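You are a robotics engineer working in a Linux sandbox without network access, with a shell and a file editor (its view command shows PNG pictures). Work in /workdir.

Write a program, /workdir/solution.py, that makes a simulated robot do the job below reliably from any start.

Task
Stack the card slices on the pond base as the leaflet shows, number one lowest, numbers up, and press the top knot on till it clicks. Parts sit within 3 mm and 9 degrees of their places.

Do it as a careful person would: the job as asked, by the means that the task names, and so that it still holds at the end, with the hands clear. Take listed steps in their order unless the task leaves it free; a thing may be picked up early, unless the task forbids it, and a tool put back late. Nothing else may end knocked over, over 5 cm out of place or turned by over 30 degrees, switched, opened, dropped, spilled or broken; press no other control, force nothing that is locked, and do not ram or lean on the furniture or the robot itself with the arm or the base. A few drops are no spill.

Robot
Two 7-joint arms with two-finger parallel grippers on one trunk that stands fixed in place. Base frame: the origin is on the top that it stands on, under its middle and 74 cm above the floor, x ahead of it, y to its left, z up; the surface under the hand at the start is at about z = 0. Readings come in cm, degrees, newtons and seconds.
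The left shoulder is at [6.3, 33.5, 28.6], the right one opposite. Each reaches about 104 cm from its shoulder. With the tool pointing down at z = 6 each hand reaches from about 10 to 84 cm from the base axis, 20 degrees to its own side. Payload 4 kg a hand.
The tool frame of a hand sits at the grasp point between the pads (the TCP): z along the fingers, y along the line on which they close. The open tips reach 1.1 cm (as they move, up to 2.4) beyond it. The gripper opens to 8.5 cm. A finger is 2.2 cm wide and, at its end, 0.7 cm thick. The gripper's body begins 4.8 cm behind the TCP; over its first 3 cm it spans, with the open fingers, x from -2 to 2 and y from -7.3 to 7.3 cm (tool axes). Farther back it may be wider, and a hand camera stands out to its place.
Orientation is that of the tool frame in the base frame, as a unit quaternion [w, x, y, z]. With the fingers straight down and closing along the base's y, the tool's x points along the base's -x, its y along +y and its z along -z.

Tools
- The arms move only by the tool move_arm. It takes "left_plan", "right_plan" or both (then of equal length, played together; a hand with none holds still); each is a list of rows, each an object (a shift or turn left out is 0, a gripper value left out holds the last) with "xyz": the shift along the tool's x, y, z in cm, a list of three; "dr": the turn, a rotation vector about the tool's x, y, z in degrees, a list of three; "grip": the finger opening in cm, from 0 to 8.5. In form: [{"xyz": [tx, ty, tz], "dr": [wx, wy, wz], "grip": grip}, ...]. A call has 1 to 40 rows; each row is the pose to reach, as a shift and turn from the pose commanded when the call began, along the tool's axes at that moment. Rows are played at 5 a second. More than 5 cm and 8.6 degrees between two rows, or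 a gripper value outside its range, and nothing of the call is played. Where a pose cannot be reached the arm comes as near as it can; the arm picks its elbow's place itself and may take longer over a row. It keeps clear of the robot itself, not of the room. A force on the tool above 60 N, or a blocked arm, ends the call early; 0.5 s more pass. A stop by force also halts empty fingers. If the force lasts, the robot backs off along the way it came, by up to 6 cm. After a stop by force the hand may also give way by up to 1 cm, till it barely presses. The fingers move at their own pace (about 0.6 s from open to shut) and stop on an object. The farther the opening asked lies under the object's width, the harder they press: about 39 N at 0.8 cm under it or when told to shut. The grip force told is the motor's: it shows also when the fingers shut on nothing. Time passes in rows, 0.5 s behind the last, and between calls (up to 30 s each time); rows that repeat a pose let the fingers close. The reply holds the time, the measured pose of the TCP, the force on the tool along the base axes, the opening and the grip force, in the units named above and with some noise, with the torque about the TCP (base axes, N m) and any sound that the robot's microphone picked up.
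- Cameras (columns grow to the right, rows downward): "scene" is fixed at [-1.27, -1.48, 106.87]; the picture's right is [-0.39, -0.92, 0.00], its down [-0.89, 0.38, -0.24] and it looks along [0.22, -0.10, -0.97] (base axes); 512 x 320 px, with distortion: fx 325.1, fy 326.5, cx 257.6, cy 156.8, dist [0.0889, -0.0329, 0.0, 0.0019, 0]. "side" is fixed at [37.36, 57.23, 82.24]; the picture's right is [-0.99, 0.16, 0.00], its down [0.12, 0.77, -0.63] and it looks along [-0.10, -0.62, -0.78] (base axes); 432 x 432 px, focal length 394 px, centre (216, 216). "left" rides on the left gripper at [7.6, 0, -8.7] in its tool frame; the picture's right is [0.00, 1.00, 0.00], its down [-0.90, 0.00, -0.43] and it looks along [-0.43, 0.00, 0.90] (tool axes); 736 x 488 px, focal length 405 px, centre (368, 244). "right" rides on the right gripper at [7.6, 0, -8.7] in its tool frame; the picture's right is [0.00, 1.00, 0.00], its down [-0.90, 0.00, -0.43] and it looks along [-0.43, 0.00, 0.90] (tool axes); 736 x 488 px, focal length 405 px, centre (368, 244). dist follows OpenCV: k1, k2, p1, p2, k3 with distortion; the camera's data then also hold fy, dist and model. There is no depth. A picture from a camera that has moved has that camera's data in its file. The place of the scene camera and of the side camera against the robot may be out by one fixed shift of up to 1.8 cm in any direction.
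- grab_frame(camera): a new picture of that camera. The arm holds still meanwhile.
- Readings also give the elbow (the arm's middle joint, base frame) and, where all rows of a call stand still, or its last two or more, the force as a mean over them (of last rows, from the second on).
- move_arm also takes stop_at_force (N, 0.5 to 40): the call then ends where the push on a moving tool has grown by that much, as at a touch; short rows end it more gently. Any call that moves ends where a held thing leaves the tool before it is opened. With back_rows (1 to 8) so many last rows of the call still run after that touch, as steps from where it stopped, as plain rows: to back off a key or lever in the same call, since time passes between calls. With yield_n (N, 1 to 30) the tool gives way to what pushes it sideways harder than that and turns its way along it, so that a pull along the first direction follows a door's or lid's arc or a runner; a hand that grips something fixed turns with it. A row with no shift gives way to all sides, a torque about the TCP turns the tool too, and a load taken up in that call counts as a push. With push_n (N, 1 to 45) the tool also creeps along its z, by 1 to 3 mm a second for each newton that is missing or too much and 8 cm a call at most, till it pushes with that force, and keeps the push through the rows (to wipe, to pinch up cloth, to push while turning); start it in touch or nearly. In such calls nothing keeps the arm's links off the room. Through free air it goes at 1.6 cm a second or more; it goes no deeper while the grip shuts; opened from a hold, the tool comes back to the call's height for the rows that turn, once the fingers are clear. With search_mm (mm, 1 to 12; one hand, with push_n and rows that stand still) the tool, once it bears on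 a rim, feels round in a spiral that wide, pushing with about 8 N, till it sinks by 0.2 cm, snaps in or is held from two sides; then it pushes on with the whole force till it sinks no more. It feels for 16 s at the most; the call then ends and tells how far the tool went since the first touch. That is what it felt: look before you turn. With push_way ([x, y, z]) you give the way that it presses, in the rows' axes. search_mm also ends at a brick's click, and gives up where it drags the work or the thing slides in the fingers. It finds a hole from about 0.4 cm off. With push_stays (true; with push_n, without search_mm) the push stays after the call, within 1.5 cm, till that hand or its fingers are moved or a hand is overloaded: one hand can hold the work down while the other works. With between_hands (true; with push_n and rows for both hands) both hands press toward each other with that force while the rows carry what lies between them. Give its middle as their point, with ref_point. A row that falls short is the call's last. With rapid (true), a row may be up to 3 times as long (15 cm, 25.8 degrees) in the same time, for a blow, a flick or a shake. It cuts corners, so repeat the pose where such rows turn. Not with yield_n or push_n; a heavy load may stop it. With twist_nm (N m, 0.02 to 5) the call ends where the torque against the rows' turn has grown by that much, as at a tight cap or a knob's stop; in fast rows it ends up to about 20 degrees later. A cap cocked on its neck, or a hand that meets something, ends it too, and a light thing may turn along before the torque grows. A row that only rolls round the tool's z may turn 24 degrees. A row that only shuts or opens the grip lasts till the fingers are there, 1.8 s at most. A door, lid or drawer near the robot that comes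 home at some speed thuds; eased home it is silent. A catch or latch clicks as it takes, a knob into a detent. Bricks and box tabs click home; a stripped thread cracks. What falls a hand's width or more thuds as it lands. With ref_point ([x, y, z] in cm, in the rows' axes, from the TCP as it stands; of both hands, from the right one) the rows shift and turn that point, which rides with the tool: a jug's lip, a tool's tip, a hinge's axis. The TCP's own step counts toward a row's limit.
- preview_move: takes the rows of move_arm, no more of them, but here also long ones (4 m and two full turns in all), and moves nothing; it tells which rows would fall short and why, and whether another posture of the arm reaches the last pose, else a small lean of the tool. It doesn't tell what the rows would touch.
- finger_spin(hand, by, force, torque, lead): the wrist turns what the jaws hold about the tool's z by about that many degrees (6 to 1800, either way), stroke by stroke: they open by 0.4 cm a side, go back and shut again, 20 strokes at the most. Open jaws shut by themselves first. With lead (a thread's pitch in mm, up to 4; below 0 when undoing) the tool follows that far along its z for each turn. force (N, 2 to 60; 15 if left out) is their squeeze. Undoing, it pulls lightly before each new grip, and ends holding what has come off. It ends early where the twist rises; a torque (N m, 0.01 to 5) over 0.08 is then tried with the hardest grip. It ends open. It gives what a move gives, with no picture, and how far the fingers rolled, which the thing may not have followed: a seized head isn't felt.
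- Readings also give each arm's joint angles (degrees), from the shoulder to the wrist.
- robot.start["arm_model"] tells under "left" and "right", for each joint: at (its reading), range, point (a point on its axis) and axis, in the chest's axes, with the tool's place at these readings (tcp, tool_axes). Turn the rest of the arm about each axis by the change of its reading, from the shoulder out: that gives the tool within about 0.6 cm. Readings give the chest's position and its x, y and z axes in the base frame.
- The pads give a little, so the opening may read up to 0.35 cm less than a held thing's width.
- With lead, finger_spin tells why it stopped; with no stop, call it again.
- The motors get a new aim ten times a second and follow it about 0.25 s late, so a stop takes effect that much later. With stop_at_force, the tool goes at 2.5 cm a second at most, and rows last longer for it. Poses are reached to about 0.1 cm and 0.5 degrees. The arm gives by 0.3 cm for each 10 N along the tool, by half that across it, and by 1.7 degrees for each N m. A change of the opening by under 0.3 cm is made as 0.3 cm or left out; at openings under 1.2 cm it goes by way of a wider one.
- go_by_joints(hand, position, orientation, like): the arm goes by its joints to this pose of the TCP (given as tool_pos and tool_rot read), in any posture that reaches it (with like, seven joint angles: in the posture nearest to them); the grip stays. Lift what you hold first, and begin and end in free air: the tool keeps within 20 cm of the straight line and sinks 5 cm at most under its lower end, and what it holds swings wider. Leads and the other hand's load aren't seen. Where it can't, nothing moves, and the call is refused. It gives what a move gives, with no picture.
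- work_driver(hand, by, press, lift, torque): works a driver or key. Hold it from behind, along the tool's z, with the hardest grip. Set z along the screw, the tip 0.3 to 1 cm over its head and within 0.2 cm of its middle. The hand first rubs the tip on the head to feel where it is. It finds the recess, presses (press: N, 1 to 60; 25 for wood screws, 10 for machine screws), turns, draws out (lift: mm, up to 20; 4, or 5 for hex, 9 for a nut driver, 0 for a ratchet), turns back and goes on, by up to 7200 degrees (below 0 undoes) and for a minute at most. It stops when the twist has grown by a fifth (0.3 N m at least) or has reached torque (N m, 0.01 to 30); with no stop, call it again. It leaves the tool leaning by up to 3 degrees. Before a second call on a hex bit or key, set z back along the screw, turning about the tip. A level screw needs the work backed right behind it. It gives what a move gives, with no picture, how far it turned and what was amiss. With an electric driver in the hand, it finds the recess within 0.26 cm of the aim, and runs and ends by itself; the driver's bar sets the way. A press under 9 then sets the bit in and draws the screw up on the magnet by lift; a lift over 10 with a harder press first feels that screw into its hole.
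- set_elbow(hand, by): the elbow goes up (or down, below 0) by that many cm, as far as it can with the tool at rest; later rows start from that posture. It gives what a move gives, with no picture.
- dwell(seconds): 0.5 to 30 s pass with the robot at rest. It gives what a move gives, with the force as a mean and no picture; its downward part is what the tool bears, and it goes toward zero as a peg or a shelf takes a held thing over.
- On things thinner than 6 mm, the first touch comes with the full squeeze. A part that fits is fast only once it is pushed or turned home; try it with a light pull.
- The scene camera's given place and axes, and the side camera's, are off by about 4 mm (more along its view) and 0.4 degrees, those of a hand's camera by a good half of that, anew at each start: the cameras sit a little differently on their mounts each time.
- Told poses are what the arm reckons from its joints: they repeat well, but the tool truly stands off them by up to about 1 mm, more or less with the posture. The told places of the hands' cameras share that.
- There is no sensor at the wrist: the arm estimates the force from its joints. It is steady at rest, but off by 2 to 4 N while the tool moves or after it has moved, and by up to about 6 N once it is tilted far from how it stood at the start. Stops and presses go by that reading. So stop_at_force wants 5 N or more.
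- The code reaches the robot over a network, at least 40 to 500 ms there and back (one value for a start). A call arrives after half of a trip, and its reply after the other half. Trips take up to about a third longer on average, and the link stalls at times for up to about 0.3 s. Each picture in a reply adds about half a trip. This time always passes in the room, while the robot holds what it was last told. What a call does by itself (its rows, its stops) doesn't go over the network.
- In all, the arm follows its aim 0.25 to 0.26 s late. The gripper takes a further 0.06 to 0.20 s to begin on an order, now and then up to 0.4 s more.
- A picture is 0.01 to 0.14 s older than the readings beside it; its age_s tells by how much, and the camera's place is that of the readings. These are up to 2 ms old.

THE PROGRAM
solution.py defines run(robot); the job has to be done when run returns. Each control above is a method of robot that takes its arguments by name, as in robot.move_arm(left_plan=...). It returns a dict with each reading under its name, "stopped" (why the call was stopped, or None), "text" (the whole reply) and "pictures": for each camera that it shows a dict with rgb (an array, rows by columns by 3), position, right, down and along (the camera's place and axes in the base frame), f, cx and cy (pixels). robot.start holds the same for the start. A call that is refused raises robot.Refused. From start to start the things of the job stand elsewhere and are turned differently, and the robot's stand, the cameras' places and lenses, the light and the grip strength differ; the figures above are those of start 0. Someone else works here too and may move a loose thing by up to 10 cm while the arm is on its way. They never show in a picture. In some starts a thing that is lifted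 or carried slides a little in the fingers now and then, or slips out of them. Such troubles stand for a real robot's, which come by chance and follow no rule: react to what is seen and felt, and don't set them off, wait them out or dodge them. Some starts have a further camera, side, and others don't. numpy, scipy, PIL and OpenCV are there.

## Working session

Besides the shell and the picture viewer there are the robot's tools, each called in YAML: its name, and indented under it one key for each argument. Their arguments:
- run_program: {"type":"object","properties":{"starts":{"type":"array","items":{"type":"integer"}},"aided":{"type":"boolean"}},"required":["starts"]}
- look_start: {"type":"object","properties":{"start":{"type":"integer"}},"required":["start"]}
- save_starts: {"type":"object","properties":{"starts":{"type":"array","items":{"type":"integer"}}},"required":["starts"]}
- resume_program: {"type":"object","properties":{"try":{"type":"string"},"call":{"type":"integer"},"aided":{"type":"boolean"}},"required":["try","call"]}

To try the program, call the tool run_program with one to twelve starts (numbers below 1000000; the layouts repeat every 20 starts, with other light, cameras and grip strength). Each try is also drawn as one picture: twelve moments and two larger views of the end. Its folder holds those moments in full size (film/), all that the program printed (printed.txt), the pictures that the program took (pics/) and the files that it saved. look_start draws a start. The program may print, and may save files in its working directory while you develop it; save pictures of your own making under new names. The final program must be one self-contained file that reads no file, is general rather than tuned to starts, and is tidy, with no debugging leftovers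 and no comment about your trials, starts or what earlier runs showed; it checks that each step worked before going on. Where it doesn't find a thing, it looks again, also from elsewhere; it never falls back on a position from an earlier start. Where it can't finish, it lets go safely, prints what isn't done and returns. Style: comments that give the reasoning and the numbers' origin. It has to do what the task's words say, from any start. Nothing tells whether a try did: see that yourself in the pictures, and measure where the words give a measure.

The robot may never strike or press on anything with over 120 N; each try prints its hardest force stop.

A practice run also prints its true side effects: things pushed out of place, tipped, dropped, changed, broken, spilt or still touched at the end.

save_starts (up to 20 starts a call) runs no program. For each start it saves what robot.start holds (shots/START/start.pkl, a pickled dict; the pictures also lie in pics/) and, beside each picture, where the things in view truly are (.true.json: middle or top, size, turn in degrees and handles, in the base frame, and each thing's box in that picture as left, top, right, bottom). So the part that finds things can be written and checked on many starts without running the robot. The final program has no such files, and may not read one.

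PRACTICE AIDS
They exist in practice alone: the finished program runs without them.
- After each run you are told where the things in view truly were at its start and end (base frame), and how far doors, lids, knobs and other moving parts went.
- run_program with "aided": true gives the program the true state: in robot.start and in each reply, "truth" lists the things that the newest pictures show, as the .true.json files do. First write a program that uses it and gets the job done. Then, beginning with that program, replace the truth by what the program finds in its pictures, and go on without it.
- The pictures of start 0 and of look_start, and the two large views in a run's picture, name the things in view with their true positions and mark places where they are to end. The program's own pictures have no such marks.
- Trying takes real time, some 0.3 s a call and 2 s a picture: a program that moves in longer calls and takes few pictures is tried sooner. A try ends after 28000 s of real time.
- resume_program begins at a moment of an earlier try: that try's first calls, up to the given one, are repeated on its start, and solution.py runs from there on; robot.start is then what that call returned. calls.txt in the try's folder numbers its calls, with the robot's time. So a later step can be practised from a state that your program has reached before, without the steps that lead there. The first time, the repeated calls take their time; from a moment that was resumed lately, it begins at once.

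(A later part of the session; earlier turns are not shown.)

```bash
cd /workdir && ls && wc -l parts/* && cat dev/mk.sh && ls dev tmp | head -150
```

```text
dev
parts
pics
runs
shots
solution.py
start0
tmp
    96 parts/10_geom.py
   151 parts/20_kit.py
   321 parts/30_view.py
   323 parts/40_find.py
   162 parts/50_world.py
   259 parts/60_arm.py
   269 parts/70_plan.py
   442 parts/80_job.py
  2023 total
cd /workdir; (cat parts/*.py dev/hooks.py; echo "$1") > solution.py; python3 -m pyflakes solution.py 2>/dev/null | head; python3 -c "import solution"
dev:
__pycache__
arm0.py
ed.py
edge.py
hooks.py
lib.py
load.py
mk.sh
replay.py
sum.sh
vis.py

tmp:
T.pkl
a.png
a.py
bad0.pkl
bad1.pkl
base1.py
base2.py
bench.py
bias.py
c1.py
c2.py
cal.py
cal0.pkl
det1.py
det2.py
drops.py
e.py
f1.py
fin1.py
fin2.py
fin3.py
fl.py
hand1.py
inh.py
jt.py
k1.py
knot1.py
leaf1.py
leaf2.py
m.png
m2.png
m3.png
mont.py
o0
o1
ov.py
ov0.png
ov1.png
p.sh
p0
p1
parts_007
parts_008
parts_010
plan1.py
prof
r1.py
r2.py
sh.py
shape.py
shape2.py
st.py
st2.py
st3.py
sv.py
tab.py
track.py
wall.py
why.py
why2.py
```

```bash
cd /workdir && cat parts/10_geom.py parts/20_kit.py parts/30_view.py
```

```text
import contextlib
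import copy
import heapq
import itertools

import cv2
import numpy as np
from scipy.spatial import cKDTree
from scipy.spatial.transform import Rotation

# --------------------------------------------------------------------------
# Geometry. Lengths are in cm, angles in degrees, poses are 4 x 4 matrices.
# --------------------------------------------------------------------------

UP = np.array([0.0, 0.0, 1.0])


def pose(p=(0, 0, 0), rot=np.eye(3)):
    T = np.eye(4)
    T[:3, :3], T[:3, 3] = rot, p
    return T


def shift(x=0.0, y=0.0, z=0.0):
    return pose((x, y, z))


def turn(axis, degrees):
    """A turn about the x, y or z axis."""
    i, j = {"x": (1, 2), "y": (2, 0), "z": (0, 1)}[axis]
    c, s = np.cos(np.radians(degrees)), np.sin(np.radians(degrees))
    T = np.eye(4)
    T[i, i], T[i, j], T[j, i], T[j, j] = c, -s, s, c
    return T


def rotation(vector):
    """The matrix of a rotation vector in radians."""
    return cv2.Rodrigues(np.asarray(vector, float))[0]


def rotvec(rot):
    return Rotation.from_matrix(rot).as_rotvec()


def inv(T):
    return pose(-T[:3, :3].T @ T[:3, 3], T[:3, :3].T)


def apply(T, points):
    return np.asarray(points) @ T[:3, :3].T + T[:3, 3]


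def unit(v):
    return v / np.maximum(np.linalg.norm(v, axis=-1, keepdims=True), 1e-9)


def gap(A, B):
    """Distance and angle between two poses."""
    cos = (np.trace(A[:3, :3].T @ B[:3, :3]) - 1) / 2
    return np.linalg.norm(A[:3, 3] - B[:3, 3]), np.degrees(np.arccos(np.clip(cos, -1, 1)))


def tilt_of(T):
    return np.degrees(np.arccos(np.clip(T[2, 2], -1, 1)))


def yaw_of(T):
    return np.degrees(np.arctan2(T[1, 0], T[0, 0]))


def wrap(degrees):
    return (degrees + 180) % 360 - 180


def between(A, B, share):
    """The pose that far along the straight way from A to B."""
    rot = A[:3, :3] @ rotation(share * rotvec(A[:3, :3].T @ B[:3, :3]))
    return pose(A[:3, 3] + share * (B[:3, 3] - A[:3, 3]), rot)


def ring(a, b, z=0.0, x=0.0, n=48):
    """Points on a level ellipse with half axes a and b, anticlockwise."""
    t = np.arange(n) * 2 * np.pi / n
    return np.c_[x + a * np.cos(t), b * np.sin(t), np.full(n, z)]


def rectangle(a, b, z=0.0):
    return np.array([[a, -b, z], [a, b, z], [-a, b, z], [-a, -b, z]], float)


DOWN = np.diag([-1.0, 1.0, -1.0, 1.0])  # fingers down, camera on the robot's side


def hand_pose(p, yaw, pitch=0.0):
    return pose(p) @ turn("z", yaw) @ turn("y", pitch) @ DOWN

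# --------------------------------------------------------------------------
# The kit, measured in close pictures. A part's frame has its origin on the
# post's axis in the part's underside, z up and x towards the duck's tail.
# --------------------------------------------------------------------------

THICK = 1.0                          # of every slice
SQUARE, ROUND, HOLE_GAP = 0.54, 0.445, 3.6  # half side, radius, distance of the holes
# Body slices: the oval's middle and half axes, and the tail's tip (0: no tail).
BODY = {1: (2.3, 3.7, 2.0, 0), 2: (2.4, 4.7, 2.6, 0), 3: (2.6, 5.4, 2.9, 0),
        4: (2.7, 5.5, 2.8, 9.0), 5: (2.7, 5.1, 2.4, 9.6), 6: (2.5, 4.4, 1.8, 10.0)}
DISC = {7: 1.5, 8: 1.9, 9: 2.3, 10: 2.4, 11: 2.2, 12: 1.65}  # radii
TAIL_RADIUS = 0.3
NECK, BEAK, EYES, KNOT = 7, 9, 10, 13  # the neck is red, the other slices are yellow
SLICES, PARTS = range(1, KNOT), range(1, KNOT + 1)
TURN_OVER = shift(z=THICK) @ turn("x", 180)
BEAK_SHAPE = (1.4, 1.1, 0.85, -2.55)   # half axes, height and middle of the beak's oval
KNOT_RADIUS, KNOT_SHOULDER, KNOT_TIP, KNOT_HEIGHT = 0.88, 1.42, 0.32, 2.2
# The base's frame lies in the pond's top, at the foot of the square post.
POND = (8.8, 6.4, 2.2, 2.8)          # half axes, thickness and middle
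POST, POST_HEIGHT, CHAMFER = 0.5, 12.1, 0.38
PEG, PEG_TOP = 0.34, 13.1
DOWEL, DOWEL_TOP = 0.39, 6.0
BOARD = (15.5, 33.0, 0.9)            # half sides and thickness
# The leaflet's frame lies in the middle of its front foot, with x away from the reader.
LEAFLET_HALF, LEAFLET_FOOT, LEAFLET_HEIGHT, LEAFLET_LEAN, LEAFLET_DEPTH = 21.0, 0.5, 26.5, 30.0, 19.3


def slice_rim(number):
    """The outline of a slice's underside."""
    if number in DISC:
        return ring(DISC[number], DISC[number])
    middle, a, b, tip = BODY[number]
    points = ring(a, b, x=middle, n=96)
    if tip:
        points = np.r_[points, ring(TAIL_RADIUS, TAIL_RADIUS, x=tip - TAIL_RADIUS, n=16)]
    return points[cv2.convexHull(points[:, :2].astype(np.float32), returnPoints=False)[:, 0]]


def spaced(loop, step):
    """Points at even steps round a closed loop."""
    loop = np.r_[loop, loop[:1]]
    way = np.r_[0, np.cumsum(np.linalg.norm(np.diff(loop, axis=0), axis=1))]
    at = np.linspace(0, way[-1], int(np.ceil(way[-1] / step)), endpoint=False)
    return np.stack([np.interp(at, way, column) for column in loop.T], 1)


def outwards(loop):
    """The normals of a level loop that runs anticlockwise."""
    return unit(np.cross(np.roll(loop, -1, 0) - np.roll(loop, 1, 0), UP))


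RIM = {number: slice_rim(number) for number in SLICES}
POND_RIM = ring(POND[0], POND[1], 0, POND[3], 96)
ARROW = np.array([[-5.0, 0, 0], [-3.0, 1.0, 0], [-3.0, -1.0, 0]])  # printed on the pond


def knot_solid():
    return np.r_[ring(KNOT_RADIUS, KNOT_RADIUS), ring(KNOT_RADIUS, KNOT_RADIUS, KNOT_SHOULDER),
                 ring(KNOT_TIP, KNOT_TIP, KNOT_HEIGHT)]


def beak_solid():
    a, b, height, middle = BEAK_SHAPE
    return np.r_[ring(a, b, 0, middle, 24), ring(a, b, height, middle, 24)]


def solids_of(number):
    """A part as convex solids, each given by its corners."""
    if number == KNOT:
        return [knot_solid()]
    plate = np.r_[RIM[number], RIM[number] + THICK * UP]
    return [plate, beak_solid()] if number == BEAK else [plate]


def post_solids():
    """The square post, the peg on it and the dowel; their ends are chamfered."""
    post = np.r_[rectangle(POST, POST), rectangle(POST, POST, POST_HEIGHT - CHAMFER),
                 rectangle(POST - 0.11, POST - 0.11, POST_HEIGHT)]
    peg = np.r_[ring(PEG, PEG, POST_HEIGHT, n=24), ring(PEG, PEG, PEG_TOP - 0.13, n=24),
                ring(PEG - 0.13, PEG - 0.13, PEG_TOP, n=24)]
    dowel = np.r_[ring(DOWEL, DOWEL, 0, HOLE_GAP, 24), ring(DOWEL, DOWEL, DOWEL_TOP - CHAMFER, HOLE_GAP, 24),
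                  ring(DOWEL - 0.14, DOWEL - 0.14, DOWEL_TOP, HOLE_GAP, 24)]
    return [post, peg, dowel]


def pond_solid():
    return np.r_[POND_RIM, POND_RIM - POND[2] * UP]


def leaflet_face(height=LEAFLET_HEIGHT):
    """The corners of the printed sheet, up to that height."""
    back = (height - LEAFLET_FOOT) * np.tan(np.radians(LEAFLET_LEAN))
    return np.array([[0, LEAFLET_HALF, LEAFLET_FOOT], [0, -LEAFLET_HALF, LEAFLET_FOOT],
                     [back, -LEAFLET_HALF, height], [back, LEAFLET_HALF, height]])


def leaflet_solid():
    return np.r_[leaflet_face(), rectangle(LEAFLET_DEPTH / 2, LEAFLET_HALF) + [LEAFLET_DEPTH / 2, 0, 0]]


def middle_of(number):
    return np.array([BODY[number][0] if number in BODY else 0.0, 0.0,
                     KNOT_HEIGHT / 2 if number == KNOT else THICK / 2])


def centre_of(number, T):
    return apply(T, middle_of(number))


def face_up(T):
    return T if T[2, 2] > 0 else T @ TURN_OVER


# --------------------------------------------------------------------------
# The hand, in the tool frame: from the robot's description and from pictures
# of one hand taken by the other.
# --------------------------------------------------------------------------

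PAD_HALF, PAD_LENGTH, PAD_THICK, PAD_RUBBER = 1.1, 3.75, 0.65, 0.145
FULL_OPEN = 8.5
UPPER_ARM, FOREARM, WRIST = 42.08, 31.43, 30.95  # from the arm model's joint axes
MOUNT = pose((7.6, 0, -8.7), np.array([[0, 1, 0], [-0.9028, 0, -0.4301], [-0.4301, 0, 0.9028]]).T)


def tip_reach(opening):
    """How far the finger tips stand beyond the TCP: each finger swings on a 5.7 cm link."""
    return np.sqrt(5.7**2 - (opening / 2 - 0.57)**2) - 3.27


def block(low, high):
    """The 8 corners of a solid between two rectangles, each (x0, x1, y0, y1, z)."""
    return np.array([[r[i], r[2 + j], r[4]] for r in (low, high) for i in (0, 1) for j in (0, 1)], float)


def finger_blocks(opening):
    h, t, w = opening / 2, tip_reach(opening), PAD_HALF
    one = [block((-w, w, h, h + PAD_THICK, t), (-w, w, h, h + PAD_THICK, t - 0.6)),
           block((-w, w, h, h + 1.35, t - 0.6), (-w, w, h, h + 1.45, t - 3.6)),
           block((-1.4, 1.4, h, h + 1.6, t - 3.6), (-1.5, 1.5, h, h + 3.3, t - 4.4)),
           block((-1.5, 1.5, h, h + 3.3, t - 4.4), (-1.9, 1.9, 0.3 + 0.12 * h, 6.8 + 0.12 * h, -7.2))]
    return one + [b * [1, -1, 1] for b in one]


HAND_BODY = [block((-1.8, 1.8, -2.4, 2.4, -4.9), (-2.0, 2.0, -4.4, 4.4, -7.2)),      # palm
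             block((-2.0, 2.0, -7.2, 7.2, -7.2), (-2.0, 2.0, -7.2, 7.2, -8.8)),      # knuckles
             block((-2.0, 2.0, -4.4, 4.4, -8.8), (-3.8, 3.8, -3.8, 3.8, -10.1)),
             block((-3.8, 3.8, -3.8, 3.8, -10.1), (-4.8, 4.8, -4.8, 4.8, -35.0)),    # wrist
             block((-5.5, -3.0, -1.8, 1.8, -8.4), (-5.5, -3.0, -1.8, 1.8, -12.4)),   # plug
             block((6.6, 9.9, -1.5, 1.5, -8.2), (3.8, 9.9, -1.5, 1.5, -13.0)),       # camera
             block((0.0, 7.4, -4.7, 4.7, -13.7), (0.0, 7.4, -4.7, 4.7, -17.3))]      # the arm's own sensor head

# --------------------------------------------------------------------------
# Seeing: known shapes are fitted to the edges in the hand cameras' pictures.
# Colours wash out under the lamps, but edges stay where they are.
# --------------------------------------------------------------------------

class View:
    """A hand camera's picture, with the camera's place corrected by the arm's calibration."""

    def __init__(self, picture, mount, opening):
        self.mount = mount
        self.image = picture["rgb"].astype(np.float32)
        self.size = np.array(self.image.shape[1::-1])
        self.f = picture["f"]
        self.centre = np.array([picture["cx"], picture["cy"]]) - 0.5  # pixel 0 spans 0 to 1
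        told = pose(picture["position"], np.c_[picture["right"], picture["down"], picture["along"]])
        self.tool = told @ inv(MOUNT)
        self.camera = self.tool @ mount
        self.eye = self.camera[:3, 3]
        self.opening = opening
        self.hidden = self.cover([apply(self.tool, b) for b in finger_blocks(opening)])

    def from_tool(self):
        """The same picture with the tool frame for its world: a held part stands still in it."""
        view = copy.copy(self)
        view.tool, view.camera, view.eye = np.eye(4), self.mount, self.mount[:3, 3]
        view.hidden = view.cover(finger_blocks(self.opening))
        return view

    def project(self, points):
        local = (points - self.eye) @ self.camera[:3, :3]
        return self.f * local[..., :2] / np.maximum(local[..., 2:], 0.3) + self.centre

    def ray(self, pixel):
        return unit(self.camera[:3, :3] @ np.r_[(pixel - self.centre) / self.f, 1])

    def cast(self, pixels, height):
        """Where the pixels' rays meet a level plane."""
        pixels = np.asarray(pixels, float)
        rays = np.concatenate([(pixels - self.centre) / self.f, np.ones_like(pixels[..., :1])], -1)
        rays = rays @ self.camera[:3, :3].T
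        return self.eye + rays * (height - self.eye[2]) / np.minimum(rays[..., 2:], -1e-3)

    def scale(self, point):
        """Pixels per cm at a point."""
        return self.f / max((point - self.eye) @ self.camera[:3, 2], 1.0)

    def cover(self, solids, margin=2):
        """The pixels that convex solids cover."""
        mask = np.zeros(self.image.shape[:2], np.uint8)
        for solid in solids:
            depth = (solid - self.eye) @ self.camera[:3, 2] - 1.0  # what is nearer than 1 cm is cut off
            ahead, behind = solid[depth > 0], solid[depth <= 0]
            if len(ahead):
                share = depth[depth > 0, None] / (depth[depth > 0, None] - depth[depth <= 0])
                cuts = ahead[:, None] + share[..., None] * (behind - ahead[:, None])
                hull = cv2.convexHull(np.round(self.project(np.r_[ahead, cuts.reshape(-1, 3)])).astype(np.int32))
                cv2.fillConvexPoly(mask, hull, 1)
                cv2.polylines(mask, [hull], True, 1, 2 * margin)
        return mask

    def without(self, solids):
        view = copy.copy(self)
        view.hidden = self.hidden | self.cover(solids)
        return view

    def shows(self, pixels, mask=None):
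        """Which pixels lie in the picture and outside a mask (by default: the hidden ones)."""
        index = np.round(pixels).astype(int)
        inner = np.clip(index, 3, self.size - 4)
        mask = self.hidden if mask is None else mask
        return (index == inner).all(-1) & (mask[inner[..., 1], inner[..., 0]] == 0)

    def sample(self, pixels, image=None):
        image = self.image if image is None else image
        flat = pixels.reshape(-1, pixels.shape[-2], 2).astype(np.float32)
        values = cv2.remap(image, flat, None, cv2.INTER_LINEAR, borderMode=cv2.BORDER_REPLICATE)
        return values.reshape(pixels.shape[:-1] + image.shape[2:])


class Edge:
    """Points along an edge, with its normals in the picture, from the thing outwards."""

    def __init__(self, points, normals, kind, weight=1.0):
        self.points, self.normals, self.kind, self.weight = points, normals, kind, weight

    def where(self, keep):
        return Edge(self.points[keep], self.normals[keep], self.kind, self.weight)


def along_loop(view, loop, kind, hole=False, weight=1.0, most=110):
    """Points some 3 pixels apart round a closed loop, sparing its sharp corners."""
    pixels = view.project(loop)
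    steps = np.roll(pixels, -1, 0) - pixels
    lengths = np.linalg.norm(steps, axis=1) + 1e-9
    ends = np.cumsum(lengths)
    count = int(np.clip(ends[-1] / 3, 12, most))
    at = (np.arange(count) + 0.5) * ends[-1] / count
    i = np.searchsorted(ends, at)
    rest = ends[i] - at
    points = np.roll(loop, -1, 0)[i] + (rest / lengths[i])[:, None] * (loop - np.roll(loop, -1, 0))[i]
    area = np.sum(pixels[:, 0] * steps[:, 1] - pixels[:, 1] * steps[:, 0])
    normals = (steps / lengths[:, None])[:, ::-1] * [1, -1] * np.sign(area) * (-1 if hole else 1)
    sharp = np.sum(normals * np.roll(normals, -1, 0), 1) < 0.6
    clear = ~(sharp[i] & (rest < 1.5)) & ~(sharp[i - 1] & (lengths[i] - rest < 1.5))
    return Edge(points, normals[i], kind, weight).where(clear)


def silhouette(view, solid, kind, **options):
    corners = cv2.convexHull(view.project(solid).astype(np.float32), returnPoints=False)[:, 0]
    return along_loop(view, solid[corners], kind, **options)


def outside(view, edge, solids):
    """The part of an edge that other solids don't cover."""
    keep = np.ones(len(edge.points), bool)
    pixels = view.project(edge.points)
    for solid in solids:
        hull = cv2.convexHull(view.project(solid).astype(np.float32))[:, 0]
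        normals = unit((np.roll(hull, -1, 0) - hull)[:, ::-1] * [1, -1])
        keep &= (pixels @ normals.T - np.sum(hull * normals, 1)).max(1) > 2
    return edge.where(keep)


FACE_COLOURS = {"yellow face": np.float32([1, 0, 0]), "red face": np.float32([1, -1, 0])}


def edge_strength(profiles, kind):
    """How much each place on the colour profiles across an edge looks like that kind of edge."""
    smooth = (profiles[:, :-2] + profiles[:, 1:-1] + profiles[:, 2:]) / 3
    inner, outer = smooth[:, :-4], smooth[:, 4:]
    step = outer - inner
    red, green, blue = step[..., 0], step[..., 1], step[..., 2]
    size = np.linalg.norm(step, axis=-1)
    if kind in FACE_COLOURS:   # out of a slice's lit face: nothing near has much more of its colour
        lit = np.maximum(inner @ FACE_COLOURS[kind], 0)
        lit = lit / (lit.max(1, keepdims=True) + 1)
        return size * lit**2 * np.clip(1 - 2.5 * (step @ FACE_COLOURS[kind]) / (size + 1), 0, 1)
    if kind == "warm":   # out of yellow card or bare wood
        return np.maximum(blue - red, 0)
    if kind == "orange":
        return np.maximum(green + 0.3 * blue - red, 0) * 1.5
    if kind == "cool":   # out of the blue pond, the green board or the white leaflet
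        return np.maximum(red - blue, 0)
    if kind == "pond":   # out of the pond's lit top, the bluest thing there is
        return np.maximum(-blue, 0)
    if kind == "dark":
        return np.maximum(red + green + blue, 0) / 2
    if kind == "light":
        return np.maximum(-red - green - blue, 0) / 2
    return size


def find_edge(view, edge, reach):
    """Look along the normals, up to reach pixels. Gives the offsets and how clear each is."""
    half = int(np.ceil(2 * reach)) + 4
    offsets = np.arange(-half, half + 1) / 2
    pixels = view.project(edge.points)[:, None] + edge.normals[:, None] * offsets[:, None]
    side = edge.normals[:, None, ::-1] * [0.7, -0.7]
    strength = edge_strength((view.sample(pixels + side) + view.sample(pixels - side)) / 2, edge.kind)
    offsets = offsets[3:-3]
    before, middle, after = strength[:, :-2], strength[:, 1:-1], strength[:, 2:]
    peaks = np.where((middle >= before) & (middle > after), middle, 0)
    best = np.argmax(np.sqrt(peaks) * np.exp(-0.5 * (offsets[1:-1] / reach)**2), 1)
    before, peak, after = (a[np.arange(len(best)), best] for a in (before, peaks, after))
    fine = (before - after) / np.minimum(2 * (before + after - 2 * peak), -1e-6)
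    # Grain alone makes steps of up to 6 grey levels; from 25 on an edge is beyond doubt.
    return offsets[1:-1][best] + np.clip(fine, -0.5, 0.5) / 2, np.clip((peak - 6) / 19, 0, 1)


class Fit:
    """A fitted pose. Score: the share of the edges in view that were found in their place."""

    def __init__(self, T, score, seen):
        self.pose, self.score, self.seen = T, score, seen


def fit(edges_of, T, views, spread, reach=0.4, rounds=6, expected=None, pivot=(0, 0, 0)):
    """Move the pose T until the edges that edges_of(view, T) gives lie on those in the views.

    spread: how far the pose may be from the expected one, as three shifts (cm) and three
    turns (degrees) along and about the base axes, or those of a matrix given with them.
    reach: how far (cm) the first round looks. The last ones look 2 pixels far.
    """
    expected = T if expected is None else expected
    spread, axes = spread if len(spread) == 2 else (spread, np.eye(3))
    prior = np.kron(np.eye(2), axes.T) / np.r_[spread[:3], np.radians(spread[3:])][:, None]
    for stage in range(rounds + 1):
        centre = apply(T, pivot)
        off = np.r_[apply(expected, pivot) - centre, rotvec(expected[:3, :3] @ T[:3, :3].T)]
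        normal, right = prior.T @ prior, prior.T @ prior @ off
        scores, seen = [], []
        for view in views:
            first = max(reach * view.scale(centre), 2.0)
            pixels = first * (2 / first)**min(1, stage / max(rounds - 1, 1))
            found = shown = total = 1e-6
            for edge in edges_of(view, T):
                total += edge.weight * len(edge.points)
                edge = edge.where(view.shows(view.project(edge.points)))
                if not len(edge.points):
                    continue
                offset, clear = find_edge(view, edge, pixels)
                shown += edge.weight * len(offset)
                found += edge.weight * np.sum(clear / (1 + (offset / 0.9)**4))
                local = (edge.points - view.eye) @ view.camera[:3, :3]
                slope = np.c_[edge.normals, -np.sum(edge.normals * local[:, :2], 1) / local[:, 2]]
                slope = (slope * view.f / local[:, 2:]) @ view.camera[:3, :3].T
                rows = np.c_[slope, np.cross(edge.points - centre, slope)]
                # Far offsets count less (Cauchy). Neighbours share their errors, hence the 1 / 4.
                weight = edge.weight * clear / (1 + (offset / (0.35 * pixels))**2) / (0.35 * pixels)**2 / 4
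                normal = normal + rows.T @ (rows * weight[:, None])
                right = right + rows.T @ (weight * offset)
            scores.append(found / shown)
            seen.append(shown / total)
        if stage < rounds:
            step = np.linalg.solve(normal, right)
            T = pose(centre + step[:3], rotation(step[3:])) @ pose(-centre) @ T
    return Fit(T, np.array(scores), np.array(seen))


def facing(T, eye):
    """A slice's pose, turned over if the eye sees its underside. But for the number, both sides look alike."""
    return T if apply(inv(T), eye)[2] > THICK / 2 else T @ TURN_OVER


def slice_edges(number, plain=False, shaded=False):
    """A slice's rim, its wall's foot where that shows and, unless plain, its holes and beak.

    Shaded by the hand or standing steeply, the face may be darker than the wall, so any edge will do there.
    """
    rim = RIM[number]
    holes = [rectangle(SQUARE, SQUARE, THICK)]
    if number in BODY:
        holes.append(ring(ROUND, ROUND, THICK, HOLE_GAP, 24))
    top, wall = ("any", "any") if shaded else ("red face", "orange") if number == NECK else ("yellow face", "warm")

    def edges_of(view, T):
        seen = facing(T, view.eye)
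        face, under = apply(seen, rim + THICK * UP), apply(seen, rim)
        foot = outside(view, along_loop(view, under, wall, weight=0.3), [face])
        edges = [along_loop(view, face, top)]
        if not plain:
            edges += [along_loop(view, apply(seen, hole), top, hole=True, weight=1.5) for hole in holes]
        if number == BEAK and not plain:
            beak = apply(T, beak_solid())
            foot = outside(view, foot, [beak])
            edges.append(outside(view, silhouette(view, beak, "orange", weight=0.5), [face, under]))
        return edges + [foot]
    return edges_of


def knot_edges(view, T):
    return [silhouette(view, apply(T, knot_solid()), "orange")]


def edges_in_hand(number):
    return knot_edges if number == KNOT else slice_edges(number, shaded=True)


def base_edges(stack):
    """The edges of the base that show, with the first so many slices on it."""
    def edges_of(view, T):
        post, peg, dowel = (apply(T, s) for s in post_solids())
        pile = [apply(T @ shift(z=(n - 1) * THICK), s) for n in SLICES[:stack] for s in solids_of(n)]
        level = apply(T, UP * stack * THICK)[2]
        from_above = view.eye[2] > level + 3
        pond = along_loop(view, apply(T, POND_RIM), "pond", most=160)
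        edges = [outside(view, pond, [post, peg, dowel] + pile)]
        tip = silhouette(view, peg, "any", weight=1.5)
        edges.append(outside(view, tip, [post] if from_above else [post] + pile))
        for solid, others in ((post, [peg]), (dowel, [post, peg])):
            edge = outside(view, silhouette(view, solid, "any", most=160), others)
            edges.append(edge.where(edge.points[:, 2] > level + 0.5))
        if not from_above:
            for solid in pile[-3:]:
                edges.append(outside(view, silhouette(view, solid, "any"), [s for s in pile if s is not solid] + [peg]))
        elif stack:
            top = T @ shift(z=(stack - 1) * THICK)
            edges.append(outside(view, slice_edges(stack, shaded=True)(view, top)[0], [post, peg]))
        return edges
    return edges_of


def board_edges(view, T):
    return [along_loop(view, apply(T, spaced(rectangle(*BOARD), 2.0)), "cool", most=300)]


def leaflet_edges(view, T):
    """The sheet's lower edge and the lower halves of its sides."""
    edge = along_loop(view, apply(T, spaced(leaflet_face(13.0), 2.0)), "cool", most=300)
    return [edge.where(edge.points[:, 2] < 12.0)]


def finger_edges(view, T):
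    """The edges of both pads that the hand's own camera sees."""
    h, t, w = view.opening / 2, tip_reach(view.opening), PAD_HALF
    root, metal, back = t - PAD_LENGTH, h + PAD_RUBBER, h + PAD_THICK
    # From, to, a direction out of the first-named side, and what that side is.
    lines = [((-w, h, root + 0.2), (-w, h, t - 0.5), (-1, 0, 0), "dark", 20),
             ((0.6, h, t), (-0.6, h, t), (0, 0, 1), "dark", 10),
             ((w - 0.25, h, t), (w - 0.25, back - 0.15, t), (0, 0, 1), "dark", 6),
             ((w, metal, root + 0.2), (w, metal, t - 0.5), (0, -1, 0), "light", 20),
             ((w, back, root + 0.2), (w, back, t - 1.2), (0, 1, 0), "light", 16),
             ((w, metal + 0.1, root), (w, back - 0.1, root), (0, 0, -1), "light", 6)]
    edges = []
    for mirror in ([1, 1, 1], [1, -1, 1]):
        for start, end, out, kind, count in lines:
            points = np.linspace(start, end, count)
            pixels, beyond = (view.project(apply(T, p * mirror)) for p in (points, points + 0.01 * np.array(out)))
            normal = unit((pixels[-1] - pixels[0])[::-1] * [1, -1])
            normal = normal * np.sign(normal @ (beyond[0] - pixels[0]))
            edges.append(Edge(apply(T, points * mirror), np.tile(normal, (count, 1)), kind))
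    return edges


def camera_mount(picture, opening):
    """Where a hand's camera really sits, from where it sees the fingers. It is told to about 2 mm and 0.25 degrees."""
    view = View(picture, MOUNT, opening).from_tool()
    view.hidden[:] = 0
    found = fit(finger_edges, np.eye(4), [view], (0.2, 0.2, 0.2, 0.25, 0.25, 0.25), 0.45, 10, pivot=MOUNT[:3, 3])
    return inv(found.pose) @ MOUNT, found.score[0]
```

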